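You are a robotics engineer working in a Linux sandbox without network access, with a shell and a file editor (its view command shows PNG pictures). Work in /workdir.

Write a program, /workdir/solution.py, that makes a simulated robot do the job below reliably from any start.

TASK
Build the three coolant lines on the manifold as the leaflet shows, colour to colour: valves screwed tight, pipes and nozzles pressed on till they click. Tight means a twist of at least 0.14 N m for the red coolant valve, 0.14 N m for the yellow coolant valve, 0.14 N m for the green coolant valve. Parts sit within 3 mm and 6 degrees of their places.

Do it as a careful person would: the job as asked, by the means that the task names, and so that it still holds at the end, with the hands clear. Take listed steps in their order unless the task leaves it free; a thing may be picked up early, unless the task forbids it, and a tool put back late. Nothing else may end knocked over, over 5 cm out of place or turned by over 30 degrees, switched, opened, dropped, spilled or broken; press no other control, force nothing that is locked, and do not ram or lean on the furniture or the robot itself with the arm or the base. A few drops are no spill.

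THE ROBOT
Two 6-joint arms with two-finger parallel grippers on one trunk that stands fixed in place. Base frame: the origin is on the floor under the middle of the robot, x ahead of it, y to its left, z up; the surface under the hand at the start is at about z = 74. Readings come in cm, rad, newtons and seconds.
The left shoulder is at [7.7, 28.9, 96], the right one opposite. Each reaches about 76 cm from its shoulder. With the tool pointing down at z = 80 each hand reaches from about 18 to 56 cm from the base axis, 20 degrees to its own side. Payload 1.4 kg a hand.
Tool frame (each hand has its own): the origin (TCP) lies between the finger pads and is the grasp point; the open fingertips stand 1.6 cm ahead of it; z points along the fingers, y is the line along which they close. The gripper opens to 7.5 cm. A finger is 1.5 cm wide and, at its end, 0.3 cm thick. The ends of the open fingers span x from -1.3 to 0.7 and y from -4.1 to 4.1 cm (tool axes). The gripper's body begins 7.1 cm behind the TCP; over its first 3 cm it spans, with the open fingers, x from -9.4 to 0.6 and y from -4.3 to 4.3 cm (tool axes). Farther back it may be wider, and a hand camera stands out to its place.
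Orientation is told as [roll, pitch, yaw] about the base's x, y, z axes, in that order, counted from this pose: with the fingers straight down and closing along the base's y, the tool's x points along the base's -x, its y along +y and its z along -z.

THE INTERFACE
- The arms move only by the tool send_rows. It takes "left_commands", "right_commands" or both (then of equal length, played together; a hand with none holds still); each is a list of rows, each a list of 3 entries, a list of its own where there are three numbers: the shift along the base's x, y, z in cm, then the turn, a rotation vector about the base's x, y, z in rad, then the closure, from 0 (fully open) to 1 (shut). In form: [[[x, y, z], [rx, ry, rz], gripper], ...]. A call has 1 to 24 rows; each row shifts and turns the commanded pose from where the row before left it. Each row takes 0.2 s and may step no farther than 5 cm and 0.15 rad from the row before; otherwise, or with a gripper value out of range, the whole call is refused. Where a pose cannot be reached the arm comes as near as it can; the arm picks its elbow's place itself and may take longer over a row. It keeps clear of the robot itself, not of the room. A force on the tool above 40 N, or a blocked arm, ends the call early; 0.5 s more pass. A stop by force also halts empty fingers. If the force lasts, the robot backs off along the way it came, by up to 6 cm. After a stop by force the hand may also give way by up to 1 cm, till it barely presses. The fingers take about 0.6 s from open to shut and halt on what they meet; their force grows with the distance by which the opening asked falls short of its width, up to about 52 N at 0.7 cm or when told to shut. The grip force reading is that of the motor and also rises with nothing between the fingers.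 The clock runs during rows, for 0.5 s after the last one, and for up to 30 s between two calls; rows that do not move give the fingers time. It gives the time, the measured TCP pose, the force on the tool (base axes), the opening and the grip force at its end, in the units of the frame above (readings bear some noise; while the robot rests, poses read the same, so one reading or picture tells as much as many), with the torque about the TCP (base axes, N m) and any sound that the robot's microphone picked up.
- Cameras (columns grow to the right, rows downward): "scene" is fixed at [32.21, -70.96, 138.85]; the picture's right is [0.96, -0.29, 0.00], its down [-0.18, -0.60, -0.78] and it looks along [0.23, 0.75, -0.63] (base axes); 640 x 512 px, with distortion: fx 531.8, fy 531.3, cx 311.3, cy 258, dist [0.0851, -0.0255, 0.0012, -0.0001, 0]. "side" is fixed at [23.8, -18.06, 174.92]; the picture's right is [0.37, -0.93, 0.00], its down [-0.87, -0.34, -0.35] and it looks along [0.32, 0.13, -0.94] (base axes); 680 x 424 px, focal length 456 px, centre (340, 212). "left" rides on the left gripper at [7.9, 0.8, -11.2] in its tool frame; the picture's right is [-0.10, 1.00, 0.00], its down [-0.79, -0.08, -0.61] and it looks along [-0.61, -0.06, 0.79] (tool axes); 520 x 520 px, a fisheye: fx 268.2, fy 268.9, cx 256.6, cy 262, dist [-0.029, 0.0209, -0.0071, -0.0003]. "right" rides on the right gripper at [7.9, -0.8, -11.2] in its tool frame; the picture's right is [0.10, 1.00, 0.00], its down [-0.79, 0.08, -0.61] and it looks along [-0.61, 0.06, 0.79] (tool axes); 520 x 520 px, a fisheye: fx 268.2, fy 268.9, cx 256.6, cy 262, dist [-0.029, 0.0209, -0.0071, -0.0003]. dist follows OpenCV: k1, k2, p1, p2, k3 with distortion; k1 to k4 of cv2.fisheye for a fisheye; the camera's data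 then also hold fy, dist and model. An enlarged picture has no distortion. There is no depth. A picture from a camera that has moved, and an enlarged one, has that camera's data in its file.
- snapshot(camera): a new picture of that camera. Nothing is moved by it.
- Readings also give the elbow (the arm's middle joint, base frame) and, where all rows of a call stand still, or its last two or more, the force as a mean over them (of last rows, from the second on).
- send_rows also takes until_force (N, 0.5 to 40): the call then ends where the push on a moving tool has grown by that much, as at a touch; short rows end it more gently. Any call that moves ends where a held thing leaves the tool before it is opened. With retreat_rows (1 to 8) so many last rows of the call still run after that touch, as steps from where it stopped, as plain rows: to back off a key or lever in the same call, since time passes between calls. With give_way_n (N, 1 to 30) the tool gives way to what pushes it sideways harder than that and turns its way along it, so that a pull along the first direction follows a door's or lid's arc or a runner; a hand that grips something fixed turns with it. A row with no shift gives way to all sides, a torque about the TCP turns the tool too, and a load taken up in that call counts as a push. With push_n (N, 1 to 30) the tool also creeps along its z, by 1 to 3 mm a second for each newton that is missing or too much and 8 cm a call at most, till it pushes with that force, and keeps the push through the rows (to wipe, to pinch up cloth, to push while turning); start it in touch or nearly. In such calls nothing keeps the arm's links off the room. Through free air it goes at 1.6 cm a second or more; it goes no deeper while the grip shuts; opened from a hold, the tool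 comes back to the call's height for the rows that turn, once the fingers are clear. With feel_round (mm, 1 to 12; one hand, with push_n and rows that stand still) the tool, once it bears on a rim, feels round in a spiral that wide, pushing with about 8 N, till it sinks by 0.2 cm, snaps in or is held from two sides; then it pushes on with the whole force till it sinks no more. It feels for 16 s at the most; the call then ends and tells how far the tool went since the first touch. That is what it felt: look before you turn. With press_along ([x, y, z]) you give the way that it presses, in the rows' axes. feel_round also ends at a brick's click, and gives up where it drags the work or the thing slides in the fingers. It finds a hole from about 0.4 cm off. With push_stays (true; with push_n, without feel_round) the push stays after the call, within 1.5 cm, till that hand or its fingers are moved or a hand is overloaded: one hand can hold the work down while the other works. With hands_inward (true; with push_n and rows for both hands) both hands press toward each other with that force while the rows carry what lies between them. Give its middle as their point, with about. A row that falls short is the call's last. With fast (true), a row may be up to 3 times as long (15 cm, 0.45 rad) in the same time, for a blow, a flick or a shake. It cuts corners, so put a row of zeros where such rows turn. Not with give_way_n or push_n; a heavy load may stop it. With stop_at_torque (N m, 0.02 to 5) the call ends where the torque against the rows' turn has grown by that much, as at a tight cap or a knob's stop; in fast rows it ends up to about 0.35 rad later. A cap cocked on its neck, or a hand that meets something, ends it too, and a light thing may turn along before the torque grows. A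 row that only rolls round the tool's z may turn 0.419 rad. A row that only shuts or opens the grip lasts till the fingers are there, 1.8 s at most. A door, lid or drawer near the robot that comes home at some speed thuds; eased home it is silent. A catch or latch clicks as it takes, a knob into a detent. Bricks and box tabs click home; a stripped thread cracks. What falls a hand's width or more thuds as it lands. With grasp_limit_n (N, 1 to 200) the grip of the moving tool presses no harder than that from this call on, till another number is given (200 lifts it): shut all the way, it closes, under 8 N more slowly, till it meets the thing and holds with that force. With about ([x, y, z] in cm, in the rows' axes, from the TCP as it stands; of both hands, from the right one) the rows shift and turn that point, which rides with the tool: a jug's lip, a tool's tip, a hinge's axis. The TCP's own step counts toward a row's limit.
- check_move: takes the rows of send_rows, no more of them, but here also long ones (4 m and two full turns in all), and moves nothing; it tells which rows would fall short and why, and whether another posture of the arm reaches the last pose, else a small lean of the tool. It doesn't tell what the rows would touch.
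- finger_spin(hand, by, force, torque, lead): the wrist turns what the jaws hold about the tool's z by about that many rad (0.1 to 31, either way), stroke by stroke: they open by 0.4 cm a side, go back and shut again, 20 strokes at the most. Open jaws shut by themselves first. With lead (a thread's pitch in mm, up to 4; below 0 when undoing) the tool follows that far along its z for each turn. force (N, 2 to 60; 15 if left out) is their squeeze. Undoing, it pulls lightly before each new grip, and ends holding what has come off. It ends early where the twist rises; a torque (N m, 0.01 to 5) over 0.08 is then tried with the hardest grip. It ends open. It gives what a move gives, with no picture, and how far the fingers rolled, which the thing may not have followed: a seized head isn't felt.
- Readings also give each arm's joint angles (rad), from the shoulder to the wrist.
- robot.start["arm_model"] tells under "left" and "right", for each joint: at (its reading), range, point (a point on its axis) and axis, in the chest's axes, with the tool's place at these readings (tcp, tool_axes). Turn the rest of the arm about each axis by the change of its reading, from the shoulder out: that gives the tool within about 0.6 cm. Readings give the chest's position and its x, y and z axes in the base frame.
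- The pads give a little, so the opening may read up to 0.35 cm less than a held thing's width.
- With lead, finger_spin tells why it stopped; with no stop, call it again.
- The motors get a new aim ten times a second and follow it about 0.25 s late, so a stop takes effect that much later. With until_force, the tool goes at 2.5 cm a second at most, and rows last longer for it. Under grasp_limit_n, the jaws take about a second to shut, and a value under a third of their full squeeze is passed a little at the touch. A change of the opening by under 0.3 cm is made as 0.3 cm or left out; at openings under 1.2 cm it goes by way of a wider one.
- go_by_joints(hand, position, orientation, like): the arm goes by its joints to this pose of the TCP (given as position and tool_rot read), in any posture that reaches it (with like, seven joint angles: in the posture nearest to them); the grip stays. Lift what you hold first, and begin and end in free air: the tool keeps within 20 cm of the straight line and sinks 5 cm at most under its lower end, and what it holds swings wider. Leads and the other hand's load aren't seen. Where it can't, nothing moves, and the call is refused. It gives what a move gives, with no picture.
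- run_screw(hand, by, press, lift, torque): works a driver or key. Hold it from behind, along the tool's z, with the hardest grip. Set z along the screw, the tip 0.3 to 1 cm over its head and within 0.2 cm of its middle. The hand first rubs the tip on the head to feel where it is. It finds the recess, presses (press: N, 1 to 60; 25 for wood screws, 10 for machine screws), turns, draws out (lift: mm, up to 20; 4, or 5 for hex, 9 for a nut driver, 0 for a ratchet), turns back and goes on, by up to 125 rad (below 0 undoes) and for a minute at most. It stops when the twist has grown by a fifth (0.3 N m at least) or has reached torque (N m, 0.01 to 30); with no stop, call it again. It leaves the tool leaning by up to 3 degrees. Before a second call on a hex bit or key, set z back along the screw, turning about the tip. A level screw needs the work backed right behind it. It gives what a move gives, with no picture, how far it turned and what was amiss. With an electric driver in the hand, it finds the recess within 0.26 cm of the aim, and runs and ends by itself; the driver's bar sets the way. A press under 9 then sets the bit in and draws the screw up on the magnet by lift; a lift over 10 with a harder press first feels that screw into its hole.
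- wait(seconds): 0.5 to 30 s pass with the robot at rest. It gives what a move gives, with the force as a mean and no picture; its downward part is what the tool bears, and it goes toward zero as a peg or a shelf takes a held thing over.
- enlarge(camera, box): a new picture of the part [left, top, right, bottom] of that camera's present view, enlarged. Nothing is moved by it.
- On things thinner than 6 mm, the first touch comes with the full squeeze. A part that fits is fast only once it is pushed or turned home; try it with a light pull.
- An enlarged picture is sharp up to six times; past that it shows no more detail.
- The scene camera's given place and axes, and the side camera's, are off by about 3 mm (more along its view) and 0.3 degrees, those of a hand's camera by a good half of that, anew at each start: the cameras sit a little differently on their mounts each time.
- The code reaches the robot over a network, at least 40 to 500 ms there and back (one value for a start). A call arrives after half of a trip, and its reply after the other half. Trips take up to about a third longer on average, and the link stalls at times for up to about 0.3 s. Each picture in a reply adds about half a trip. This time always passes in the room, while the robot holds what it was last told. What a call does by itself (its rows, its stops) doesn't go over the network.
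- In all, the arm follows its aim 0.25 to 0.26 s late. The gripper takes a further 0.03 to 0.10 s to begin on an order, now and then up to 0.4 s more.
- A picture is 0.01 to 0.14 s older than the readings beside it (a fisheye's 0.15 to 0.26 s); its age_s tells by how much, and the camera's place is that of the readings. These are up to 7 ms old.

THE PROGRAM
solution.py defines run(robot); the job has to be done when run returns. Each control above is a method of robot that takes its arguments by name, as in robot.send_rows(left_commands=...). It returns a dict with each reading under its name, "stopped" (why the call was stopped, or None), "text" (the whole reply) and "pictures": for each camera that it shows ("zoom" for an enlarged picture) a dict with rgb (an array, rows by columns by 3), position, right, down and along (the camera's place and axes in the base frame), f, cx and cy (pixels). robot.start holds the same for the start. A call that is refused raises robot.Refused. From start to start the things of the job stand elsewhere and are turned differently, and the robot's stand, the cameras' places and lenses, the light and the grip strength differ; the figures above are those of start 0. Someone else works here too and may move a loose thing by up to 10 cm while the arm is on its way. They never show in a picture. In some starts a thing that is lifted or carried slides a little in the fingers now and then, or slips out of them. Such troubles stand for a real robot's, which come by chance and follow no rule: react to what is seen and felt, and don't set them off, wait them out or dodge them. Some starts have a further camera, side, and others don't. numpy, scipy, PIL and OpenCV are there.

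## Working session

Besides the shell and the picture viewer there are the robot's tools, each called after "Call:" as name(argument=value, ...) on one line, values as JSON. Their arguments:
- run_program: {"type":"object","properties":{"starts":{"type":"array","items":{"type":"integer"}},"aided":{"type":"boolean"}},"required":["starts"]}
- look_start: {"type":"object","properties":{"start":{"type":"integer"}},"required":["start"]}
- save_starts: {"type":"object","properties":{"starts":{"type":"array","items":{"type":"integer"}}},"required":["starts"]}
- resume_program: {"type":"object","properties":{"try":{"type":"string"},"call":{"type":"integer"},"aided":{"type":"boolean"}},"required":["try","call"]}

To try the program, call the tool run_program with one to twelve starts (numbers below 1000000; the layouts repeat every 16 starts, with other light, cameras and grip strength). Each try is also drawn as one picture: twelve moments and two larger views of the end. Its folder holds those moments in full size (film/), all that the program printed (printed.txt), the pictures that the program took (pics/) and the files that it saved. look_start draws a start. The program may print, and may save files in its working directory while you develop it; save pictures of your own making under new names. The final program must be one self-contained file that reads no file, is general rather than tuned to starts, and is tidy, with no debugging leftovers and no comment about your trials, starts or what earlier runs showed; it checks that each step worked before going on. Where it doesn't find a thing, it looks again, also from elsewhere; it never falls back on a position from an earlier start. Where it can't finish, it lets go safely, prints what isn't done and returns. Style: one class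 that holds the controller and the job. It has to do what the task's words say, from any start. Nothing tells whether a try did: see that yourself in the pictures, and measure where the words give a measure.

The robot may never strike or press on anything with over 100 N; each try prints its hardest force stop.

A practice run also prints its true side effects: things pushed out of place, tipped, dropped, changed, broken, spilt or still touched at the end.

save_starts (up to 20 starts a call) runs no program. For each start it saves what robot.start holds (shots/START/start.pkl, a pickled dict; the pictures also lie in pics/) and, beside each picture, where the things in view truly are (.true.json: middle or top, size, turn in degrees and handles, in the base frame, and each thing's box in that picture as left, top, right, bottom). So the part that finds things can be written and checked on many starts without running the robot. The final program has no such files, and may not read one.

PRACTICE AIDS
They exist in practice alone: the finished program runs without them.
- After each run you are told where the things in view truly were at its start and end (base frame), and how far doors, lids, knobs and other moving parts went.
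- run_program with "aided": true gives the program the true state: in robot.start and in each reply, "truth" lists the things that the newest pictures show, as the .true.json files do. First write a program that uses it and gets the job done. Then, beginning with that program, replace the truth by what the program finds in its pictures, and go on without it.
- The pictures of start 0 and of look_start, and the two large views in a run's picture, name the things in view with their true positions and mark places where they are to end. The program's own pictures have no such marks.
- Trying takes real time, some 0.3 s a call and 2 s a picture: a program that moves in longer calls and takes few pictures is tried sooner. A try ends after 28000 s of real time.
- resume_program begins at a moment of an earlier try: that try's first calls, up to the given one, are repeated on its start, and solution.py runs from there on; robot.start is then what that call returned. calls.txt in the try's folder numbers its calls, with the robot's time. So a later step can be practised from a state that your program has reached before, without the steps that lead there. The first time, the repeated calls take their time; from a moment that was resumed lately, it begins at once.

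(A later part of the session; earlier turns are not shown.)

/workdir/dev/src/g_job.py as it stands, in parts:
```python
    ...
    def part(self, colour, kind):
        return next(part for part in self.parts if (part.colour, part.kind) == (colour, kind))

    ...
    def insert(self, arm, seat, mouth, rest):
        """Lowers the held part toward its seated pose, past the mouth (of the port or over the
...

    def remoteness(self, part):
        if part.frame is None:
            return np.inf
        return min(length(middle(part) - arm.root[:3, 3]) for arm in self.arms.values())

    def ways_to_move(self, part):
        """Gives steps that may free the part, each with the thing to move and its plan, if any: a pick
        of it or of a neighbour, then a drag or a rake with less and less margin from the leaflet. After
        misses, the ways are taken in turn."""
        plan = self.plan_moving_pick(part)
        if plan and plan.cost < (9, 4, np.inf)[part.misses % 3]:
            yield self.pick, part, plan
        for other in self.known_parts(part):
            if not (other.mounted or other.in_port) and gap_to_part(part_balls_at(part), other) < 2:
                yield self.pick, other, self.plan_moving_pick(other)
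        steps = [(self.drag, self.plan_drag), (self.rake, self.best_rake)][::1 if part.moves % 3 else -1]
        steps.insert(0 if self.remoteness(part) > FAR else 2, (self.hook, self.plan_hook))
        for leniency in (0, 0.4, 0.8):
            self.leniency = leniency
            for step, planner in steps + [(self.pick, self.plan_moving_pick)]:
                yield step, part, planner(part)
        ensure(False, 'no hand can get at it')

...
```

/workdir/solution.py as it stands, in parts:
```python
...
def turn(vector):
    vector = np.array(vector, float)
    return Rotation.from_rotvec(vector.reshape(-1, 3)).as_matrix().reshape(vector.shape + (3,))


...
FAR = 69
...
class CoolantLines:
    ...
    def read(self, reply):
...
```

```bash
cd /workdir/dev; cat ed.py; python3 - <<'E'
p='src/g_job.py'; s=open(p).read()
old='''        """Gives steps that may free the part, each with the thing to move and its plan, if any: a pick
        of it or of a neighbour, then a drag or a rake with less and less margin from the leaflet. After
        misses, the ways are taken in turn."""
'''
new='''        """Gives steps that may free the part, each with the thing to move and its plan, if any: a pick
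        of it or of a neighbour, then a drag, a rake or a hook, with less and less margin from the
        leaflet. A far part is hooked first. After misses, the ways are taken in turn."""
'''
assert old in s; s=s.replace(old,new)
old="steps.insert(0 if self.remoteness(part) > FAR else 2, (self.hook, self.plan_hook))"
new="steps.insert(0 if self.remoteness(part) > FAR and part.moves % 4 else 2, (self.hook, self.plan_hook))"
assert old in s; s=s.replace(old,new)
old='''    def remoteness(self, part):
'''
new='''    def remoteness(self, part):
        """How far the part lies from the nearer arm's base."""
'''
assert old in s; s=s.replace(old,new)
open(p,'w').write(s)
E
./mk.sh; awk 'length>120' ../solution.py; python3 -m pyflakes ../solution.py 2>&1 | head; wc ../solution.py; tail -8 ../solution.py; grep -n -i -E 'start [0-9]|trial [0-9]|debug|pickle|open\(|truth|layout' ../solution.py; python3 - <<'E'
import ast,collections
t=ast.parse(open('/workdir/solution.py').read())
defs=[n.name for n in ast.walk(t) if isinstance(n,(ast.FunctionDef,ast.ClassDef))]
defs+=[x.id for n in t.body if isinstance(n,ast.Assign) for tg in n.targets for x in ast.walk(tg) if isinstance(x,ast.Name)]
defs+=[a.asname or a.name for n in t.body if isinstance(n,(ast.Import,ast.ImportFrom)) for a in n.names]
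uses=collections.Counter([n.id for n in ast.walk(t) if isinstance(n,ast.Name) and isinstance(n.ctx,ast.Load)]+[n.attr for n in ast.walk(t) if isinstance(n,ast.Attribute)])
print('unused',[d for d in defs if not uses[d]])
E
grep -n -B3 -A3 '^# -------' ../solution.py | head -80
```

```text
def sub(f,a,b,n=1):
    p='/workdir/dev/'+(f if '/' in f or f in('dbg.py',) else 'src/'+f); s=open(p).read()
    assert s.count(a)>=1,('missing',f,a[:60])
    assert n==0 or s.count(a)==n,('count',s.count(a),f,a[:60])
    open(p,'w').write(s.replace(a,b))
def between(f,a,b,new):
    p='/workdir/dev/src/'+f; s=open(p).read(); i=s.index(a); j=s.index(b,i+1) if b else len(s)
    open(p,'w').write(s[:i]+new+s[j:])
python3.13: No module named pyflakes
  2273  14240 118670 ../solution.py
            if not part.mounted:
                print(f'Not done: the {part.colour} {part.kind} is not mounted.')
            elif part.kind == 'nozzle' and not part.inspected:
                print(f'Not done: the {part.colour} nozzle was not seen to stand upright.')


def run(robot):
    CoolantLines(robot).build()
unused ['__init__']
20-DEG = np.pi / 180
21-
22-
23:# ---------------------------------------------------------------- poses
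24-
25-def turn(vector):
26-    vector = np.array(vector, float)
--
121-        raise RuntimeError(trouble)
122-
123-
124:# ---------------------------------------------------------------- the things' shapes
125-
126-TABLE_HEIGHT = 74.0
127-TABLE = ((-36, -61, -5), (42.5, 61, 0))
--
236-FIXED = fixture_edges()
237-
238-
239:# ---------------------------------------------------------------- pictures
240-
241-def given_pose(picture):
242-    u, _, v = np.linalg.svd(np.array([picture['right'], picture['down'], picture['along']]).T)
--
735-    return trial
736-
737-
738:# ---------------------------------------------------------------- the arms
739-# Joint angles are counted alike for both arms: azimuth, shoulder, elbow, wrist pitch, wrist yaw
740-# and roll. With no roll, the hand's camera is on the side that faces the shoulder.
741-
--
962-        fill(view.hidden, project(view, ball[:3] + circle(ball[3] + 0.25, 0, 12) @ rim))
963-
964-
965:# ---------------------------------------------------------------- grips
966-# A grip is the tool's pose in the part's frame. Across the part it has a station (the height on
967-# the part), a slant (from the foot's direction to the fingers') and a depth (of the part's axis
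968-# ahead of the TCP).
--
1068-    return centred_grips(part, inverse(part.frame) @ hands[kept], costs[kept]), choices[kept]
1069-
1070-
1071:# ---------------------------------------------------------------- the job
1072-
1073-class CoolantLines:
1074-    """Finds the things, steers both arms and builds the three lines."""
```

```bash
cd /workdir/dev; cat src/c_vision.py | head -c 29000
```

```text
# ---------------------------------------------------------------- pictures

def given_pose(picture):
    u, _, v = np.linalg.svd(np.array([picture['right'], picture['down'], picture['along']]).T)
    return pose(u @ v, picture['position'])


def make_view(picture, frame, camera):
    return Record(camera=camera, frame=frame, image=np.float32(picture['rgb']),
                  focal=np.array([picture['f'], picture.get('fy', picture['f'])]),
                  centre=np.array([picture['cx'], picture['cy']]), model=picture.get('model'),
                  dist=picture.get('dist'), hidden=np.zeros(picture['rgb'].shape[:2], np.uint8), leaflet=None)


def shrunk(view, factor):
    image = cv2.resize(view.image, None, fx=factor, fy=factor, interpolation=cv2.INTER_AREA)
    hidden = cv2.resize(view.hidden, image.shape[1::-1], interpolation=cv2.INTER_NEAREST)
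    return Record(**{**vars(view), 'image': image, 'hidden': hidden, 'focal': view.focal * factor,
                     'centre': (view.centre + 0.5) * factor - 0.5})


def distortion(view, square):
    k = view.dist
    terms = k[:4] if view.model == 'fisheye' else (k[0], k[1], k[4], 0)
    return 1 + square * (terms[0] + square * (terms[1] + square * (terms[2] + square * terms[3])))


def tangential(view, flat):
    x, y, (p, q) = flat[..., 0], flat[..., 1], view.dist[2:4]
    return np.stack([2 * p * x * y + q * (3 * x * x + y * y), p * (x * x + 3 * y * y) + 2 * q * x * y], -1)


def project(view, points):
    local = (points - view.frame[:3, 3]) @ view.frame[:3, :3]
    if view.model == 'fisheye':
        angle = np.minimum(np.arctan2(length(local[..., :2]), local[..., 2]), 1.6)[..., None]
        flat = unit(local[..., :2]) * angle * distortion(view, angle ** 2)
    else:
        flat = np.clip(local[..., :2] / np.maximum(local[..., 2:], 0.05), -8, 8)
        if view.model:
            flat = np.clip(flat, -1.2, 1.2)
            flat = flat * distortion(view, length(flat)[..., None] ** 2) + tangential(view, flat)
    return flat * view.focal + view.centre


def sight(view, pixels):
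    """Unit rays through the pixels."""
    flat = seen = (pixels - view.centre) / view.focal
    for _ in range(6 if view.model else 0):
        skew = 0 if view.model == 'fisheye' else tangential(view, flat)
        flat = (seen - skew) / distortion(view, length(flat)[..., None] ** 2)
    size = length(flat)[..., None]
    angle = size if view.model == 'fisheye' else np.arctan(size)
    return np.concatenate([unit(flat) * np.sin(angle), np.cos(angle)], -1) @ view.frame[:3, :3].T


def at_height(view, pixels, height):
    eye, rays = view.frame[:3, 3], sight(view, pixels)
    return eye + rays * (height - eye[2]) / np.minimum(rays[..., 2:], -1e-3)


def pixels_per_cm(view, point):
    ray = unit(point - view.frame[:3, 3])
    across = unit(np.cross(ray, view.frame[:3, 1]))
    steps = project(view, point + 0.1 * np.array([across, np.cross(ray, across)])) - project(view, point)
    return 10 * length(steps).mean()


def in_sight(view, pixels, covered=None, border=4):
    """Whether the pixels lie in the picture and are not covered (by the robot, if nothing is named)."""
    size = np.array(view.hidden.shape[::-1])
    inside = ((pixels >= border) & (pixels <= size - 1 - border)).all(-1)
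    if view.model == 'fisheye':
        inside &= length((pixels - view.centre) / view.focal) < 0.97
    return inside & (sample(view.hidden if covered is None else covered, pixels) == 0)


def grown(layer, radius):
    width = 2 * int(np.clip(round(radius), 1, 25)) + 1
    return cv2.dilate(layer, cv2.getStructuringElement(cv2.MORPH_ELLIPSE, (width, width)))


def sample(layer, pixels):
    spots = np.clip(np.rint(pixels), 0, np.array(layer.shape[1::-1]) - 1).astype(int)
    return layer[spots[..., 1], spots[..., 0]]


def fill(layer, pixels, value=1):
    hull = cv2.convexHull(np.float32(np.clip(pixels, -1e4, 1e4)))
    cv2.fillConvexPoly(layer, np.int32(np.rint(hull * 16)), value, shift=4)


def fill_ahead(view, layer, points):
    """Fills the outline of those points that lie ahead of the camera."""
    ahead = points[unit(points - view.frame[:3, 3]) @ view.frame[:3, 2] > 0.3]
    if len(ahead) > 2:
        fill(layer, project(view, ahead))


def tone(rgb, name):
    """How strongly colours show the named paint; shading changes the coloured ones but little."""
    r, g, b = rgb[..., 0], rgb[..., 1], rgb[..., 2]
    if name == 'red':
        return (r - np.maximum(g, b)) / (r + 8)
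    if name == 'yellow':
        return (np.minimum(r, g) - b - np.maximum(0.6 * r - g, 0)) / (np.maximum(r, g) + 8)
    if name == 'green':
        return 1.3 * (g - np.maximum(r, b)) / (g + 8)
    if name == 'blue':
        return 2.5 * (b - r) / (b + r + 8)
    if name == 'white':
        return 0.6 * np.log(b + 20)
    return -0.6 * np.log((r + g) / 2 + 20)


def paint_map(image, colour):
    """From 0 to 1, whether each pixel shows a part of this colour."""
    tones = tone(image, colour)
    table = np.clip(np.percentile(tones[::4, ::4], 80), 0.08, 0.3)
    level = {'red': 0.42, 'yellow': 0.25 + 0.75 * table, 'green': 0.27}[colour]
    return np.clip((tones - level) * 6 + 0.5, 0, 1)


def dark_map(image):
    """From 0 to 1, whether each pixel shows the dark grey of a pipe or a lever."""
    table = np.percentile(image[::4, ::4].reshape(-1, 3), 65, axis=0) + 1
    relative = image / table
    plain = np.clip(3 - 6 * np.ptp(relative, axis=-1) / (relative.max(-1) + 0.1), 0, 1)
    dark = np.clip((0.62 - relative[..., 0]) * 5 + 0.5, 0, 1)
    cool = np.clip((relative[..., 2] + 0.05) / (relative[..., 0] + 0.05) * 8 - 8, 0, 1)
    return dark * np.maximum(cool * plain, np.clip(2.5 - 10 * relative[..., 0], 0, 1))


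def behind_box(points, eye, low, high):
    way = eye - points + 1e-9
    a, b = (np.add(low, 0.06) - points) / way, (np.subtract(high, 0.06) - points) / way
    enter, leave = np.minimum(a, b).max(-1), np.maximum(a, b).min(-1)
    return (np.maximum(enter, 0) < leave) & (enter < 1)


def behind_leaflet(view, points):
    if view.leaflet is None:
        return np.zeros(points.shape[:-1], bool)
    side = LEAFLET[3] - LEAFLET[0]
    board = inverse(view.leaflet @ pose(aligning(Z, unit(side)), LEAFLET[0]))
    return behind_box(carry(board, points), carry(board, view.frame[:3, 3]),
                      (0, -0.3, 0), (0.5, 2 * LEAFLET[1, 1] + 0.3, length(side)))


def behind_things(view, points):
    return np.any([behind_leaflet(view, points)] + [behind_box(points, view.frame[:3, 3], *box) for box in FIXTURES], 0)


def draw_part(view, shape, frame):
    """A picture of the numbers (from 1) of the part's pieces, and each piece's corners in it."""
    layer = np.zeros(view.hidden.shape, np.uint8)
    solids = [carry(frame, vertices) for _, vertices in shape.solids]
    outlines = [project(view, vertices) for vertices in solids]
    for i in np.argsort([-length(vertices.mean(0) - view.frame[:3, 3]) for vertices in solids]):
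        fill(layer, outlines[i], int(i) + 1)
    return layer, solids, outlines


def silhouette(view, part, border):
    layer = np.uint8(draw_part(view, part.shape, part.frame)[0] > 0)
    return grown(layer, border * pixels_per_cm(view, middle(part))) if layer.any() else layer


def part_outline(view, part, covered):
    """Points where the part's paint ends as seen in the view: places, inward normals and tones."""
    layer, solids, outlines = draw_part(view, part.shape, part.frame)
    paints = np.array(['none'] + [paint for paint, _ in part.shape.solids])
    step = max(0.12 * pixels_per_cm(view, middle(part)), 2)
    found = []
    for i, (vertices, pixels) in enumerate(zip(solids, outlines)):
        hull = cv2.convexHull(np.float32(pixels), returnPoints=False)[:, 0]
        hull = np.r_[hull, hull[0]]
        sides = np.diff(pixels[hull], axis=0)
        run = np.r_[0, np.cumsum(length(sides))]
        marks = np.arange(step / 2, min(run[-1], 400 * step), step)
        k = np.searchsorted(run, marks) - 1
        share = ((marks - run[k]) / (run[k + 1] - run[k]))[:, None]
        points = vertices[hull[k]] * (1 - share) + vertices[hull[k + 1]] * share
        spots, inward = project(view, points), unit(sides[k] @ [[0, 1], [-1, 0]])
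        inward *= np.sign(np.sum((pixels.mean(0) - spots) * inward, 1))[:, None]
        inner, outer = (paints[sample(layer, spots + side * inward)] for side in (2, -2.5))
        paint = paints[i + 1]
        keep = (inner == paint) & ((outer == 'none') | (outer == 'grey') & (paint == 'own'))
        found.append((points[keep], inward[keep],
                      np.full(keep.sum(), part.colour if paint == 'own' else 'grey', 'U6')))
    points, inward, tones = (np.concatenate(column) for column in zip(*found))
    keep = in_sight(view, project(view, points), covered) & ~behind_things(view, points)
    return points[keep], inward[keep], tones[keep]


def fixture_outline(view, covered):
    """The fixtures' edges that the view shows: places, inward normals and tones."""
    edges, eye = FIXED, view.frame[:3, 3]
    pixels, back = project(view, edges.points), unit(eye - edges.points)
    along = project(view, edges.points + 0.01 * np.cross(edges.inward, edges.faces)) - pixels
    inward = unit(along @ [[0, 1], [-1, 0]])
    inward *= np.sign(np.sum((project(view, edges.points + 0.01 * edges.inward) - pixels) * inward, 1))[:, None]
    keep = (np.sum(back * edges.faces, 1) > 0.15) & (~edges.rims | (np.sum(back * edges.inward, 1) > 0))
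    keep &= in_sight(view, pixels, covered) & ~behind_things(view, edges.points)
    return edges.points[keep], inward[keep], edges.tones[keep]


def outlines_in(view, bodies, parts):
    """The outline of each body, less what the robot and the other parts cover."""
    eye = view.frame[:3, 3]
    covers = [(part, silhouette(view, part, 0.15)) for part in parts]
    result = []
    for body in bodies:
        covered = view.hidden * (body.holder != view.camera)
        for part, cover in covers:
            if body is FIXED or length(middle(part) - eye) < length(middle(body) - eye) - 1e-6:
                covered = covered | cover
        result.append(fixture_outline(view, covered) if body is FIXED else part_outline(view, body, covered))
    return result


def match_edges(view, points, inward, tones, reach):
    """Seeks each edge along its normal. Gives its offset (px), whether it is there, and the
    offset's change per cm of the point's shift."""
    pixels, steps = project(view, points), np.arange(-reach - 4, reach + 4.1, 0.5)
    line = pixels[:, None] + steps[:, None] * inward[:, None]
    across = (inward @ [[0, 1], [-1, 0]])[:, None]
    colours = sum(cv2.remap(view.image, np.float32(line + side * across), None, cv2.INTER_LINEAR,
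                            borderMode=cv2.BORDER_REPLICATE) for side in (-1, 0, 1)) / 3
    profile = np.zeros(line.shape[:2])
    for name in set(tones):
        profile[tones == name] = tone(colours[tones == name], name)
    slope = 2 * gaussian_filter1d(profile, 2.0, axis=1, order=1)
    peak = np.argmax(slope[:, 8:-8] * np.exp(-0.5 * (steps[8:-8] / reach) ** 2), axis=1) + 8
    rows = np.arange(len(peak))
    for _ in range(2):
        peak += np.sign(slope[rows, peak + 1] - slope[rows, peak - 1]).astype(int) * (
            np.maximum(slope[rows, peak + 1], slope[rows, peak - 1]) > slope[rows, peak])
    a, b, c = (slope[rows, peak + k] for k in (-1, 0, 1))
    there = (b >= np.maximum(a, c)) & (b > 0.018)
    offset = steps[peak] + there * 0.25 * (a - c) / np.minimum(a - 2 * b + c, -1e-9)
    change = project(view, points[:, None] + 1e-3 * np.eye(3)) - pixels[:, None]
    return offset, there, np.sum(change * inward[:, None], -1) / 1e-3


def solve_robustly(rows, values, stiffness, pull):
    """Least squares that discounts outliers, with a Gaussian prior. Gives the step and its
    covariance. Neighbouring edge points err alike, so each counts for less."""
    step = np.zeros(rows.shape[1])
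    for width in (8, 4, 2, 1.5, 1.5):
        weights = 0.25 / (1 + ((values - rows @ step) / width) ** 2)
        covariance = np.linalg.inv(rows.T @ (rows * weights[:, None]) + stiffness)
        step = covariance @ (rows.T @ (values * weights) + stiffness @ pull)
    return step, covariance


def middle(part):
    return carry(part.frame, Z * part.shape.length / 2)


def freedom(things, spread, pivot):
    """An unknown twist about the pivot that moves these views and parts together."""
    return Record(things=things, spread=spread, pivot=pivot, twist=np.zeros(6))


def adjust(views, bodies, freedoms, parts, reach):
    """Spends the freedoms on laying the bodies' outlines on the edges in the views, which are
    sought up to reach (cm) away; blur may widen or narrow each outline a little. Leaves with each
    freedom its twist and the spread that is left, and with each body and view the count and the
    share of its edge points that were found."""
    blurs, size = np.eye(len(views) * len(bodies)), 6 * len(freedoms)
    stiffness = block_diag(*[np.linalg.inv(each.spread) for each in freedoms], blurs)
    for scale in (1, 0.6, 0.3, 0.1, 0.1):
        rows, values, (found, sought) = [stiffness[:0]], [[]], np.zeros((2, len(views), len(bodies)))
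        for v, view in enumerate(views):
            for b, (points, inward, tones) in enumerate(outlines_in(view, bodies, parts)):
                if not len(points):
                    continue
                distance = np.median(length(points - view.frame[:3, 3]))
                pixels = int(np.clip(scale * reach * view.focal[0] / distance, 3, 30))
                offset, there, change = match_edges(view, points, inward, tones, pixels)
                noise = np.hypot(0.3 + 0.1 * (pixels - 3), 0.015 * length(change))
                row = [np.c_[change, np.cross(points - each.pivot, change)]
                       * (among(bodies[b], each.things) - among(view, each.things)) for each in freedoms]
                row.append(np.tile(blurs[v * len(bodies) + b], (len(points), 1)))
                rows.append((np.hstack(row) / noise[:, None])[there])
                values.append((offset / noise)[there])
                found[v, b], sought[v, b] = np.sum(there & (np.abs(offset) < 2.5 * noise)), len(points)
        pull = -np.concatenate([each.twist for each in freedoms] + [0 * blurs[0]])
        steps, covariance = solve_robustly(np.vstack(rows), np.concatenate(values), stiffness, pull)
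        for each, step in zip(freedoms, steps[:size].reshape(-1, 6)):
            for thing in each.things:
                thing.frame = moved(thing.frame, step, each.pivot)
            each.twist, each.pivot = each.twist + step, each.pivot + step[:3]
    for i, each in enumerate(freedoms):
        each.left = covariance[6 * i:6 * i + 6, 6 * i:6 * i + 6]
    for things, axis in ((bodies, 0), (views, 1)):
        for thing, count, total in zip(things, found.sum(axis), sought.sum(axis)):
            thing.found, thing.share = count, count / max(total, 25)


def rough_turn(view, parts, angle):
    """The rotation of the view, up to this angle, that lays the fixtures best on its edges."""
    points, inward, tones = outlines_in(view, [FIXED], parts)[0]
    if len(points) < 40:
        return np.zeros(3)
    ticks = np.arange(-angle, angle, 2 / view.focal[0]) * view.focal[0]
    shifts = np.stack(np.meshgrid(ticks, ticks), -1).reshape(-1, 1, 2)
    pixels, blurred, scores = project(view, points), cv2.GaussianBlur(view.image, (0, 0), 1.3), 0
    for name in set(tones):
        layer, own = tone(blurred, name), tones == name
        inner, outer = (sample(layer, pixels[own] + shifts + side * inward[own]) for side in (2, -2))
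        scores = scores + np.clip(inner - outer, -0.1, 0.25).sum(1)
    centre = np.median(pixels, axis=0)
    seen, expected = sight(view, centre + shifts[scores.argmax(), 0]), sight(view, centre)
    return np.cross(seen, expected)


def spread_of(shifts, turns):
    return np.diag(np.r_[np.broadcast_to(shifts, 3), np.broadcast_to(turns, 3)] ** 2)


def ring_maps(view, pixels):
    """For each port colour, its tone at the pixels; zero where they are out of sight."""
    colours = cv2.remap(view.image, np.float32(pixels), None, cv2.INTER_LINEAR)
    return {colour: np.float32(tone(colours, colour) * in_sight(view, pixels)) for colour in PORTS}


def find_ports(view, centre, size, height, headings):
    """Seeks the row of three coloured rings in a square of the level plane at this height. Gives
    the score and the bench's pose."""
    step = 0.15
    ticks = np.arange(-size, size, step)
    x, y = np.meshgrid(centre[0] + ticks, centre[1] + ticks, indexing='ij')
    maps = ring_maps(view, project(view, np.stack([x, y, np.full_like(x, height)], -1)))
    offsets = np.arange(-17, 18) * step
    radius = np.hypot(*np.meshgrid(offsets, offsets))
    bands = [np.float32(np.abs(radius - r) < 0.25) for r in (1.53, 0.6, 2.25)]
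    for colour, layer in maps.items():
        ring, hole, outside = (cv2.filter2D(layer, -1, band / band.sum()) for band in bands)
        maps[colour] = np.pad(cv2.dilate(ring - np.maximum(hole, outside), np.ones((3, 3))), 60)
    best = (0, None)
    for heading in headings:
        scores = []
        for colour, port in PORTS.items():
            i, j = 60 + np.rint(spin(Z, heading) @ port / step).astype(int)[:2]
            scores.append(maps[colour][i:i + len(ticks), j:j + len(ticks)])
        score = np.min(scores, axis=0) * 0.7 + np.sum(scores, axis=0) * 0.1
        spot = np.unravel_index(score.argmax(), score.shape)
        if score[spot] > best[0]:
            best = (score[spot], pose(spin(Z, heading), [x[spot], y[spot], height - PORT_HEIGHT]))
    return best


def find_leaflet(views):
    """The pose of the leaflet: its white face is sought against what lies around it."""
    ends = np.roll(LEAFLET, -1, axis=0)
    border = np.vstack([np.linspace(a, b, 14)[1:-1] for a, b in zip(LEAFLET, ends)])
    inward = np.repeat(unit(np.roll(ends - LEAFLET, -1, axis=0)), 12, axis=0)
    layers = [cv2.GaussianBlur(tone(view.image, 'white'), (0, 0), 0.8) for view in views]
    best = np.array([18, 0, 0.0])
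    for span, counts in (((6, 18, 18 * DEG), (13, 37, 15)), ((1, 1, 2.5 * DEG), (9, 9, 9))):
        grid = best + np.array(list(product(*[np.linspace(-s, s, n) for s, n in zip(span, counts)])))
        frames, scores = pose(spin(Z, grid[:, 2]), grid * [1, 1, 0]), 0
        for view, layer in zip(views, layers):
            inner, outer = (project(view, carry(frames, border + side * inward)) for side in (0.55, -0.55))
            contrast = np.clip(sample(layer, inner) - sample(layer, outer), -0.05, 0.15)
            scores = scores + np.sum(contrast * in_sight(view, inner) * in_sight(view, outer), 1)
        best = grid[scores.argmax()]
    return scores.max(), frames[scores.argmax()]


def lying(part, heading, slope=0.0, roll=0.0):
    """The attitude of a part whose top points to the heading; a valve's lever is then level."""
    return spin(Z, heading) @ spin(Y, np.pi / 2 - slope - part.shape.slope) @ spin(Z, roll)


def centred(part, rotation, place):
    return pose(rotation, place - rotation[..., 2] * part.shape.length / 2)


def attitudes(part):
    """The ways in which the part can rest, each with the height of its middle."""
    valve, half = part.kind == 'valve', part.shape.length / 2
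    ways = [(lying(part, heading, slope, roll), part.shape.height + half * abs(slope) * 0.7)
            for heading in np.arange(0, 360, 10 if half > 3 else 15) * DEG
            for slope in (0, 16 * DEG, -16 * DEG) for roll in ((0, np.pi) if valve else (0,))]
    for heading in np.arange(0, 360, 45 if valve else 360) * DEG:
        ways.append((spin(Z, heading), half + (0 if part.kind == 'nozzle' else 0.65)))
    if part.kind == 'nozzle':
        ways.append((spin(X, np.pi), half))
    return ways


def weigh(view, colour, unknown):
    """Marks where the view can't tell of this colour, and leaves with it the evidence for the
    colour and for dark paint: from -1 (not there) to 1 (there)."""
    view.unknown = unknown | view.hidden
    view.evidence = [np.float32((2 * layer - 1) * (view.unknown == 0))
                     for layer in (paint_map(view.image, colour), dark_map(view.image))]


def stencils(view, part):
    """Weights for the evidence maps that add up to 1 if the picture shows just this part."""
    layer = draw_part(view, part.shape, part.frame)[0]
    own = np.uint8([False] + [paint == 'own' for paint, _ in part.shape.solids])[layer]
    whole, width, pipe = np.uint8(layer > 0), 0.3 * pixels_per_cm(view, middle(part)), part.kind == 'pipe'
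    layers = [(2.0 * own - grown(own, width)) * (2 if pipe else 1),
              whole - own - 0.5 * pipe * (grown(whole, width) - whole)]
    total = sum(np.abs(layer).sum() for layer in layers) + 1e-9
    return [np.float32(layer / total) for layer in layers]


def likeness(view, part):
    """How like the part the view is, from -1 to 1, and the share of the part that it can tell of."""
    weights, axis = stencils(view, part), carry(part.frame, np.outer(part.shape.heights, Z))
    inside = in_sight(view, project(view, axis), 0 * view.hidden).mean()
    return inside * np.array([sum(np.sum(a * b) for a, b in zip(weights, view.evidence)),
                              sum(np.abs(a[view.unknown == 0]).sum() for a in weights)])


def find_lever(views, valve):
    """Turns the valve about its axis so that its lever covers the most black in the views.
    Shadows on the table differ from it by their hue."""
    turns = np.arange(-180, 180, 10) * DEG
    frames = valve.frame @ pose(spin(Z, turns))
    scores = -0.05 * turns ** 2 - 9 * (frames[:, 2, 1] < -0.55)
    lever = np.array([False] + [paint == 'black' for paint, _ in valve.shape.solids])
    for view in views:
        view = shrunk(view, min(1, 14 / pixels_per_cm(view, middle(valve))))
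        brightness = view.image.max(-1)
        black = np.clip((0.52 - brightness / np.median(brightness)) * 6 + 0.5, 0, 1)
        if not valve.in_port:
            black *= 0.5 + 0.5 * dark_map(view.image)
        evidence = (2 * black * (1 - paint_map(view.image, valve.colour)) - 1) * (view.hidden == 0)
        evidence /= pixels_per_cm(view, middle(valve)) ** 2
        scores += [evidence[lever[draw_part(view, valve.shape, frame)[0]]].sum() for frame in frames]
    valve.frame = frames[scores.argmax()]


def placed(thing, frame):
    """A copy of the part or view at another pose."""
    return Record(**{**vars(thing), 'frame': frame})


def stains(view, least):
    """The middle pixels of the weighed colour's patches of at least this many cm2, largest first."""
    _, _, stats, centres = cv2.connectedComponentsWithStats(np.uint8(view.evidence[0] > 0))
    found = []
    for area, centre in zip(stats[1:, 4], centres[1:]):
        point = at_height(view, centre, 1.5) if area > 5 else None
        if point is not None and box_distance(point * [1, 1, 0] - 2.5 * Z, *TABLE) < -0.5:
            found.append((area / pixels_per_cm(view, point) ** 2, centre))
    return [centre for area, centre in sorted(found, key=lambda stain: -stain[0]) if least < area < 35]


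def likely_poses(view, part, pixel, count=4):
    """The best few resting poses of the part whose colour covers about this pixel."""
    factor = min(1, 8 / pixels_per_cm(view, at_height(view, pixel, 1.2)))
    small = shrunk(view, factor)
    pixel, slack, results = (pixel + 0.5) * factor - 0.5, 20, []
    evidence = [np.pad(cv2.resize(layer, None, fx=factor, fy=factor, interpolation=cv2.INTER_AREA), slack)
                for layer in view.evidence]
    for rotation, height in attitudes(part):
        anchor = rotation[:, 2] * (0.7 - part.shape.length / 2) * (part.kind == 'pipe')
        start = at_height(small, pixel, height + anchor[2])
        weights = stencils(small, placed(part, centred(part, rotation, start - anchor)))
        x, y, w, h = cv2.boundingRect(np.uint8((weights[0] != 0) | (weights[1] != 0)))
        if not w:
            continue
        scores = sum(cv2.matchTemplate(layer[y:y + h + 2 * slack, x:x + w + 2 * slack],
                                       weight[y:y + h, x:x + w], cv2.TM_CCORR)
                     for layer, weight in zip(evidence, weights))
        _, score, _, spot = cv2.minMaxLoc(scores)
        place = at_height(small, pixel + spot - slack, height + anchor[2]) - anchor
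        results.append((score, centred(part, rotation, place)))
    chosen = []
    for score, frame in sorted(results, key=lambda result: -result[0]):
        if score > 0.25 and len(chosen) < count and all(
                angle_between(frame[:3, 2], other[:3, 2]) > 25 * DEG for other in chosen):
            chosen.append(frame)
    return chosen


def fitted(views, part, frame, others):
    """A copy of the part, fitted to the views from this resting pose, with a score up to 1."""
    trial, views = placed(part, frame), [placed(view, view.frame) for view in views]
    spread = spread_of([0.5, 0.5, 0.25], [0.03, 0.03, 0.4] if abs(frame[2, 2]) > 0.9 else 0.15)
    slack = [freedom([view], spread_of(0.15, 1e-4), middle(trial)) for view in views[1:]]
    adjust(views, [trial], [freedom([trial], spread, middle(trial))] + slack, others, 0.45)
    if part.kind == 'valve':
        find_lever(views, trial)
        adjust(views, [trial], [freedom([trial], spread, middle(trial))] + slack, others, 0.3)
    scores, shares = np.transpose([likeness(view, trial) for view in views])
    trial.score = (0.5 * np.max(scores / np.maximum(shares, 0.8)) + 0.3 * scores.sum() / max(shares.sum(), 0.8)
                   + 0.2 * trial.share)
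    return trial
```

```bash
cd /workdir/dev; rm -rf src_074; cp -r src src_074; cp ../solution.py solution_074.py; md5sum ../solution.py; ls ../runs | grep -E 'start(36[0-9]|37[0-9]|38[0-9])$'
```

```text
73ce0e70832717b5ca804543d7596aed  ../solution.py
```

Call:
run_program(starts=[364,365,366,367,368,369,370,371,372,373,374,375])

```text
start 364: the program ran to its end; ended at 495 s after 410 calls; force stops 0; side effects: coolant pipe yellow is still touched; picture: runs/074_start364/film.png
truly, at the start (base frame, cm): red coolant valve middle [47.3, 15.4, 75.5], turned -23.0 degrees; short jointed pipe middle [38.2, -35.5, 75.2], turned 160.0 degrees; red needle nozzle middle [58.9, 36.0, 74.9], turned -19.0 degrees; yellow coolant valve middle [76.2, 13.9, 75.2], turned 80.0 degrees; long jointed pipe middle [52.5, -27.4, 81.1], turned -90.0 degrees; yellow wide nozzle middle [40.0, 29.0, 75.1], turned 119.0 degrees; green coolant valve middle [62.4, 2.2, 75.2], turned 132.0 degrees; medium jointed pipe middle [52.5, -34.0, 80.1], turned -90.0 degrees; green shower nozzle middle [59.1, -15.4, 75.4], turned 14.0 degrees
truly, at the end (base frame, cm): red coolant valve middle [25.7, -10.2, 75.5], turned 11.0 degrees; short jointed pipe middle [29.3, 10.5, 75.2], turned 43.0 degrees; red needle nozzle middle [53.1, 37.2, 74.9], turned -24.0 degrees; yellow coolant valve middle [63.6, 17.2, 75.2], turned 65.0 degrees; long jointed pipe middle [66.5, 14.0, 88.5], turned -39.0 degrees; yellow wide nozzle middle [40.0, 29.0, 75.1], turned 119.0 degrees; green coolant valve middle [31.6, -1.1, 75.2], turned -145.0 degrees; medium jointed pipe middle [52.5, -34.0, 80.1], turned -90.0 degrees; green shower nozzle middle [28.7, -49.1, 75.4],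 turned 157.0 degrees; leaflet middle [80.3, -15.1, 87.3], turned -87.0 degrees
The yellow valve: index 0 is out of bounds for axis 0 with size 0.
Stopped: index 0 is out of bounds for axis 0 with size 0.
Not done: the red valve is not mounted.
Not done: the green valve is not mounted.
Not done: the yellow valve is not mounted.
Not done: the red pipe is not mounted.
Not done: the green pipe is not mounted.
Not done: the yellow pipe is not mounted.
Not done: the red nozzle is not mounted.
Not done: the green nozzle is not mounted.
Not done: the yellow nozzle is not mounted.

start 365: the program ran to its end; ended at 2443 s after 1505 calls; force stops 0; side effects: none; picture: runs/074_start365/film.png
truly, at the start (base frame, cm): red coolant valve middle [54.0, 32.6, 75.2], turned -147.0 degrees; short jointed pipe middle [42.9, -44.1, 75.2], turned -52.0 degrees; red needle nozzle middle [58.1, 3.2, 74.9], turned 61.0 degrees; yellow coolant valve middle [77.4, 21.8, 75.2], turned 176.0 degrees; long jointed pipe middle [52.5, -27.4, 81.1], turned -90.0 degrees; yellow wide nozzle middle [32.9, 7.5, 75.1], turned 2.0 degrees; green coolant valve middle [47.7, 22.8, 75.5], turned 169.0 degrees; medium jointed pipe middle [52.5, -34.0, 80.1], turned -90.0 degrees; green shower nozzle middle [61.7, -15.8, 75.4], turned 98.0 degrees
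truly, at the end (base frame, cm): red coolant valve middle [50.2, 0.3, 79.9], turned 139.0 degrees; short jointed pipe middle [50.0, 0.0, 85.8], turned -150.0 degrees; red needle nozzle middle [50.0, 0.0, 91.3], turned -125.0 degrees; yellow coolant valve middle [50.1, -7.2, 79.9], turned 161.0 degrees; long jointed pipe middle [50.0, -7.5, 87.8], turned 173.0 degrees; yellow wide nozzle middle [50.0, -7.5, 94.5], turned 86.0 degrees; green coolant valve middle [49.8, -14.7, 79.9], turned -153.0 degrees; medium jointed pipe middle [50.0, -15.0, 86.8], turned -38.0 degrees; green shower nozzle middle [50.0, -15.0, 92.7], turned 164.0 degrees
The yellow pipe: it is no longer where it was seen.
The red nozzle: it can not be mounted with this grip.

start 366: the program ran to its end; ended at 2007 s after 1406 calls; force stops 0; side effects: none; picture: runs/074_start366/film.png
truly, at the start (base frame, cm): red coolant valve middle [63.9, 44.7, 75.2], turned -128.0 degrees; short jointed pipe middle [32.6, -34.1, 75.2], turned 134.0 degrees; red needle nozzle middle [42.6, 23.5, 74.9], turned -122.0 degrees; yellow coolant valve middle [69.0, 32.5, 75.2], turned -21.0 degrees; long jointed pipe middle [52.5, -17.4, 81.1], turned -90.0 degrees; yellow wide nozzle middle [68.0, 24.9, 75.1], turned -38.0 degrees; green coolant valve middle [50.6, 40.6, 75.4], turned 90.0 degrees; medium jointed pipe middle [52.5, -24.0, 80.1], turned -90.0 degrees; green shower nozzle middle [57.4, 18.9, 75.4], turned -126.0 degrees
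truly, at the end (base frame, cm): red coolant valve middle [50.2, 10.3, 79.9], turned 148.0 degrees; short jointed pipe middle [50.0, 10.0, 85.8], turned -148.0 degrees; red needle nozzle middle [50.0, 10.0, 91.4], turned 151.0 degrees; yellow coolant valve middle [50.2, 2.8, 79.9], turned 149.0 degrees; long jointed pipe middle [50.0, 2.5, 87.8], turned 78.0 degrees; yellow wide nozzle middle [50.0, 2.5, 94.6], turned -153.0 degrees; green coolant valve middle [49.8, -4.7, 79.9], turned -151.0 degrees; medium jointed pipe middle [50.0, -5.0, 86.8], turned -135.0 degrees; green shower nozzle middle [14.5, 19.6, 75.4], turned 152.0 degrees
The green nozzle: it slipped out of the fingers.
The green nozzle: it was not found.
The green nozzle: no hand can get at it.
The red valve: it can not be mounted with this grip.
The yellow pipe: it slipped out of the fingers.
The green nozzle: no hand can get at it.
The green nozzle: no hand can get at it.
The green nozzle: no hand can get at it.
The green nozzle: no hand can get at it.
The green nozzle: no hand can get at it.
The green nozzle: no hand can get at it.
The green nozzle: no hand can get at it.
The green nozzle: no hand can get at it.
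The green nozzle: no hand can get at it.
Not done: the green nozzle is not mounted.

start 367: the program ran to its end; ended at 1923 s after 1305 calls; force stops 0; side effects: none; picture: runs/074_start367/film.png
truly, at the start (base frame, cm): red coolant valve middle [58.4, -8.5, 75.2], turned -152.0 degrees; short jointed pipe middle [59.2, -28.1, 75.2], turned -94.0 degrees; red needle nozzle middle [57.2, 13.2, 74.9], turned -103.0 degrees; yellow coolant valve middle [46.8, 16.9, 75.2], turned -19.0 degrees; long jointed pipe middle [52.5, -27.4, 81.1], turned -90.0 degrees; yellow wide nozzle middle [45.6, 30.9, 75.1], turned 92.0 degrees; green coolant valve middle [58.3, 24.4, 75.2], turned 165.0 degrees; medium jointed pipe middle [52.5, -34.0, 80.1], turned -90.0 degrees; green shower nozzle middle [56.8, -19.0, 75.3], turned 32.0 degrees
truly, at the end (base frame, cm): red coolant valve middle [49.9, 0.3, 79.9], turned -161.0 degrees; short jointed pipe middle [50.0, 0.0, 85.8], turned -156.0 degrees; red needle nozzle middle [50.0, 0.0, 91.4], turned 171.0 degrees; yellow coolant valve middle [49.9, -7.2, 79.9], turned -163.0 degrees; long jointed pipe middle [50.0, -7.5, 87.8], turned -109.0 degrees; yellow wide nozzle middle [50.0, -7.5, 94.6], turned 136.0 degrees; green coolant valve middle [49.9, -14.7, 79.9], turned -159.0 degrees; medium jointed pipe middle [50.0, -15.0, 86.8], turned -122.0 degrees; green shower nozzle middle [50.0, -15.0, 92.8], turned 116.0 degrees

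start 368: the program ran to its end; ended at 1831 s after 1247 calls; force stops 0; side effects: none; picture: runs/074_start368/film.png
truly, at the start (base frame, cm): red coolant valve middle [71.8, 25.8, 75.2], turned 127.0 degrees; short jointed pipe middle [39.1, -28.8, 75.2], turned -160.0 degrees; red needle nozzle middle [57.2, 4.9, 74.9], turned 101.0 degrees; yellow coolant valve middle [55.7, 37.3, 75.2], turned 11.0 degrees; long jointed pipe middle [52.5, -27.4, 81.1], turned -90.0 degrees; yellow wide nozzle middle [37.1, 2.6, 75.1], turned 126.0 degrees; green coolant valve middle [49.8, 6.8, 75.2], turned -82.0 degrees; medium jointed pipe middle [52.5, -34.0, 80.1], turned -90.0 degrees; green shower nozzle middle [35.9, 9.3, 75.4], turned -53.0 degrees
truly, at the end (base frame, cm): red coolant valve middle [50.3, 0.2, 79.9], turned 131.0 degrees; short jointed pipe middle [50.0, 0.0, 85.8], turned 142.0 degrees; red needle nozzle middle [50.0, 0.0, 91.4], turned -180.0 degrees; yellow coolant valve middle [50.0, -7.1, 79.9], turned -179.0 degrees; long jointed pipe middle [50.0, -7.5, 87.8], turned -107.0 degrees; yellow wide nozzle middle [50.0, -7.5, 94.5], turned -140.0 degrees; green coolant valve middle [50.3, -14.8, 79.9], turned 129.0 degrees; medium jointed pipe middle [50.0, -15.0, 86.8], turned -128.0 degrees; green shower nozzle middle [50.0, -15.0, 92.8], turned -159.0 degrees
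The red nozzle: it slipped out of the fingers.
The yellow nozzle: it is not seen in the fingers.

start 369: the program ran to its end; ended at 1580 s after 1236 calls; force stops 0; side effects: none; picture: runs/074_start369/film.png
truly, at the start (base frame, cm): red coolant valve middle [68.0, 19.4, 75.2], turned -136.0 degrees; short jointed pipe middle [31.3, -21.7, 75.2], turned 72.0 degrees; red needle nozzle middle [48.1, 26.4, 74.9], turned 126.0 degrees; yellow coolant valve middle [60.4, -13.7, 75.2], turned 179.0 degrees; long jointed pipe middle [52.5, -27.4, 81.1], turned -90.0 degrees; yellow wide nozzle middle [55.8, 30.4, 75.1], turned 10.0 degrees; green coolant valve middle [36.7, 9.3, 75.2], turned -12.0 degrees; medium jointed pipe middle [52.5, -34.0, 80.1], turned -90.0 degrees; green shower nozzle middle [58.4, -0.1, 75.4], turned -80.0 degrees
truly, at the end (base frame, cm): red coolant valve middle [50.1, 0.4, 79.9], turned 172.0 degrees; short jointed pipe middle [50.0, 0.0, 85.8], turned -150.0 degrees; red needle nozzle middle [50.0, 0.0, 91.3], turned 81.0 degrees; yellow coolant valve middle [50.0, -7.1, 79.9], turned 178.0 degrees; long jointed pipe middle [50.0, -7.5, 87.8], turned -137.0 degrees; yellow wide nozzle middle [50.0, -7.5, 94.6], turned 130.0 degrees; green coolant valve middle [50.3, -14.8, 79.9], turned 129.0 degrees; medium jointed pipe middle [50.0, -15.0, 86.8], turned -127.0 degrees; green shower nozzle middle [50.0, -15.0, 92.8], turned 174.0 degrees

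start 370: the program ran to its end; ended at 2526 s after 2040 calls; force stops 0; side effects: coolant nozzle green on the floor; picture: runs/074_start370/film.png
truly, at the start (base frame, cm): red coolant valve middle [46.0, 13.0, 75.2], turned 141.0 degrees; short jointed pipe middle [58.6, -22.0, 75.2], turned -162.0 degrees; red needle nozzle middle [57.5, -15.4, 74.9], turned -58.0 degrees; yellow coolant valve middle [52.7, 6.3, 75.6], turned 133.0 degrees; long jointed pipe middle [52.5, -27.4, 81.1], turned -90.0 degrees; yellow wide nozzle middle [39.7, 20.0, 75.1], turned -32.0 degrees; green coolant valve middle [40.3, -2.2, 75.2], turned 10.0 degrees; medium jointed pipe middle [52.5, -34.0, 80.1], turned -90.0 degrees; green shower nozzle middle [61.2, 22.4, 75.4], turned 179.0 degrees
truly, at the end (base frame, cm): red coolant valve middle [50.2, 0.3, 79.9], turned 149.0 degrees; short jointed pipe middle [50.0, 0.0, 85.8], turned -64.0 degrees; red needle nozzle middle [50.0, 0.0, 91.3], turned -143.0 degrees; yellow coolant valve middle [49.8, -7.2, 79.9], turned -151.0 degrees; long jointed pipe middle [50.0, -7.5, 87.8], turned -111.0 degrees; yellow wide nozzle middle [50.0, -7.5, 94.5], turned 136.0 degrees; green coolant valve middle [49.9, -14.7, 79.9], turned -168.0 degrees; medium jointed pipe middle [50.0, -15.0, 86.8], turned -128.0 degrees
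The red pipe: it slipped out of the fingers.
The green nozzle: it slipped out of the fingers.
The green nozzle: it was not found.
The green nozzle: it was not found.
The green nozzle: it was not found.
The green nozzle: it was not found.
The green nozzle: it was not found.
The green nozzle: it was not found.
The green nozzle: it was not found.
The green nozzle: it was not found.
Not done: the green nozzle is not mounted.

start 371: the program ran to its end; ended at 2093 s after 1560 calls; force stops 0; side effects: none; picture: runs/074_start371/film.png
truly, at the start (base frame, cm): red coolant valve middle [44.3, -27.6, 75.2], turned -139.0 degrees; short jointed pipe middle [2.7, -53.1, 75.2], turned -112.0 degrees; red needle nozzle middle [48.1, 2.9, 74.9], turned 111.0 degrees; yellow coolant valve middle [58.3, -23.6, 75.2], turned -40.0 degrees; long jointed pipe middle [21.3, -53.0, 81.1], turned -135.0 degrees; yellow wide nozzle middle [42.4, -8.3, 75.1], turned 145.0 degrees; green coolant valve middle [73.6, -37.7, 75.2], turned -85.0 degrees; medium jointed pipe middle [16.6, -57.6, 80.1], turned -135.0 degrees; green shower nozzle middle [35.3, -49.9, 75.4], turned -88.0 degrees; leaflet middle [52.1, -55.4, 87.3], turned -134.0 degrees
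truly, at the end (base frame, cm): red coolant valve middle [39.2, -31.7, 79.9], turned 116.0 degrees; short jointed pipe middle [38.9, -31.8, 85.8], turned 157.0 degrees; red needle nozzle middle [38.9, -31.8, 91.4], turned 72.0 degrees; yellow coolant valve middle [33.9, -36.9, 79.9], turned 125.0 degrees; long jointed pipe middle [33.6, -37.1, 87.8], turned -83.0 degrees; yellow wide nozzle middle [33.6, -37.1, 94.6], turned 120.0 degrees; green coolant valve middle [28.6, -42.3, 79.9], turned 103.0 degrees; medium jointed pipe middle [28.3, -42.4, 86.8], turned -39.0 degrees; green shower nozzle middle [28.3, -42.4, 92.7], turned 109.0 degrees
The red valve: it has been moved.
The red pipe: it slipped out of the fingers.

start 372: the program ran to its end; ended at 1999 s after 1332 calls; force stops 0; side effects: none; picture: runs/074_start372/film.png
truly, at the start (base frame, cm): red coolant valve middle [71.9, 13.1, 75.2], turned 18.0 degrees; short jointed pipe middle [45.0, -58.7, 75.2], turned 107.0 degrees; red needle nozzle middle [64.0, -6.8, 74.9], turned 94.0 degrees; yellow coolant valve middle [43.7, -25.2, 75.2], turned 163.0 degrees; long jointed pipe middle [52.5, -32.4, 81.1], turned -90.0 degrees; yellow wide nozzle middle [55.6, -11.0, 75.1], turned 177.0 degrees; green coolant valve middle [54.9, 32.1, 75.2], turned 31.0 degrees; medium jointed pipe middle [52.5, -39.0, 80.1], turned -90.0 degrees; green shower nozzle middle [43.8, -11.7, 75.4], turned 62.0 degrees
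truly, at the end (base frame, cm): red coolant valve middle [50.3, -4.8, 79.9], turned 127.0 degrees; short jointed pipe middle [50.0, -5.0, 85.8], turned -145.0 degrees; red needle nozzle middle [50.0, -5.0, 91.3], turned -147.0 degrees; yellow coolant valve middle [49.9, -12.2, 79.9], turned -162.0 degrees; long jointed pipe middle [50.0, -12.5, 87.8], turned -77.0 degrees; yellow wide nozzle middle [50.0, -12.5, 94.6], turned 156.0 degrees; green coolant valve middle [50.3, -19.8, 79.9], turned 128.0 degrees; medium jointed pipe middle [50.0, -20.0, 86.8], turned -116.0 degrees; green shower nozzle middle [50.0, -20.0, 92.8], turned 146.0 degrees

start 373: the program ran to its end; ended at 1862 s after 1252 calls; force stops 0; side effects: none; picture: runs/074_start373/film.png
truly, at the start (base frame, cm): red coolant valve middle [52.7, 12.7, 77.5], turned 162.0 degrees; short jointed pipe middle [61.7, -31.5, 75.2], turned -148.0 degrees; red needle nozzle middle [63.7, -8.0, 74.9], turned 69.0 degrees; yellow coolant valve middle [39.8, 11.2, 75.2], turned 149.0 degrees; long jointed pipe middle [52.5, -27.4, 81.1], turned -90.0 degrees; yellow wide nozzle middle [56.3, -8.8, 75.1], turned -19.0 degrees; green coolant valve middle [46.6, 21.8, 75.2], turned 54.0 degrees; medium jointed pipe middle [52.5, -34.0, 80.1], turned -90.0 degrees; green shower nozzle middle [61.3, 19.5, 75.4], turned -162.0 degrees
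truly, at the end (base frame, cm): red coolant valve middle [50.1, 0.3, 79.9], turned 159.0 degrees; short jointed pipe middle [50.0, 0.0, 85.8], turned -139.0 degrees; red needle nozzle middle [50.0, 0.0, 91.4], turned -147.0 degrees; yellow coolant valve middle [50.1, -7.2, 79.9], turned 166.0 degrees; long jointed pipe middle [50.0, -7.5, 87.8], turned -118.0 degrees; yellow wide nozzle middle [50.0, -7.5, 94.6], turned -158.0 degrees; green coolant valve middle [50.2, -14.7, 79.9], turned 138.0 degrees; medium jointed pipe middle [50.0, -15.0, 86.8], turned -135.0 degrees; green shower nozzle middle [50.0, -15.0, 92.7], turned -172.0 degrees

start 374: the program ran to its end; ended at 1545 s after 1299 calls; force stops 0; side effects: none; picture: runs/074_start374/film.png
truly, at the start (base frame, cm): red coolant valve middle [64.4, 19.3, 75.2], turned -129.0 degrees; short jointed pipe middle [58.9, -30.3, 75.2], turned -55.0 degrees; red needle nozzle middle [57.2, -24.6, 74.9], turned -6.0 degrees; yellow coolant valve middle [43.7, -10.7, 75.5], turned 169.0 degrees; long jointed pipe middle [52.5, -37.4, 81.1], turned -90.0 degrees; yellow wide nozzle middle [57.5, -19.1, 75.1], turned -132.0 degrees; green coolant valve middle [36.2, 15.5, 75.2], turned 121.0 degrees; medium jointed pipe middle [52.5, -44.0, 80.1], turned -90.0 degrees; green shower nozzle middle [46.6, -0.3, 75.4], turned -131.0 degrees
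truly, at the end (base frame, cm): red coolant valve middle [50.2, -9.7, 79.9], turned 138.0 degrees; short jointed pipe middle [50.0, -10.0, 85.8], turned -138.0 degrees; red needle nozzle middle [50.0, -10.0, 91.3], turned -138.0 degrees; yellow coolant valve middle [49.6, -17.5, 79.9], turned -100.0 degrees; long jointed pipe middle [50.0, -17.5, 87.8], turned -150.0 degrees; yellow wide nozzle middle [50.0, -17.5, 94.6], turned 178.0 degrees; green coolant valve middle [50.1, -25.4, 79.9], turned 10.0 degrees; medium jointed pipe middle [50.0, -25.0, 86.8], turned -132.0 degrees; green shower nozzle middle [50.0, -25.0, 92.7], turned 149.0 degrees
The red nozzle: it can not be gripped as it lies.
The green valve: it slipped out of the fingers.

start 375: the program ran to its end; ended at 662 s after 431 calls; force stops 0; side effects: coolant pipe yellow is still touched; picture: runs/074_start375/film.png
truly, at the start (base frame, cm): red coolant valve middle [55.0, 7.3, 75.5], turned 74.0 degrees; short jointed pipe middle [47.2, -31.1, 75.6], turned 106.0 degrees; red needle nozzle middle [34.9, 18.5, 74.9], turned -122.0 degrees; yellow coolant valve middle [79.3, 23.5, 75.2], turned -13.0 degrees; long jointed pipe middle [52.5, -27.4, 81.1], turned -90.0 degrees; yellow wide nozzle middle [68.0, 26.2, 75.1], turned -76.0 degrees; green coolant valve middle [68.6, 17.7, 75.2], turned -120.0 degrees; medium jointed pipe middle [52.5, -34.0, 80.1], turned -90.0 degrees; green shower nozzle middle [58.5, 24.9, 75.4], turned -128.0 degrees
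truly, at the end (base frame, cm): red coolant valve middle [28.7, -13.5, 75.5], turned -6.0 degrees; short jointed pipe middle [29.4, 4.0, 75.2], turned 180.0 degrees; red needle nozzle middle [34.9, 18.5, 74.9], turned -122.0 degrees; yellow coolant valve middle [67.0, 24.6, 75.2], turned -26.0 degrees; long jointed pipe middle [69.5, 30.7, 86.2], turned 4.0 degrees; yellow wide nozzle middle [46.9, 37.7, 75.1], turned 152.0 degrees; green coolant valve middle [40.8, -4.9, 75.2], turned -151.0 degrees; medium jointed pipe middle [52.5, -34.0, 80.1], turned -90.0 degrees; green shower nozzle middle [34.9, 37.0, 75.4], turned -177.0 degrees; leaflet middle [76.3, -9.6, 87.3], turned -91.0 degrees
The yellow valve: index 0 is out of bounds for axis 0 with size 0.
Stopped: index 0 is out of bounds for axis 0 with size 0.
Not done: the red valve is not mounted.
Not done: the green valve is not mounted.
Not done: the yellow valve is not mounted.
Not done: the red pipe is not mounted.
Not done: the green pipe is not mounted.
Not done: the yellow pipe is not mounted.
Not done: the red nozzle is not mounted.
Not done: the green nozzle is not mounted.
Not done: the yellow nozzle is not mounted.
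```

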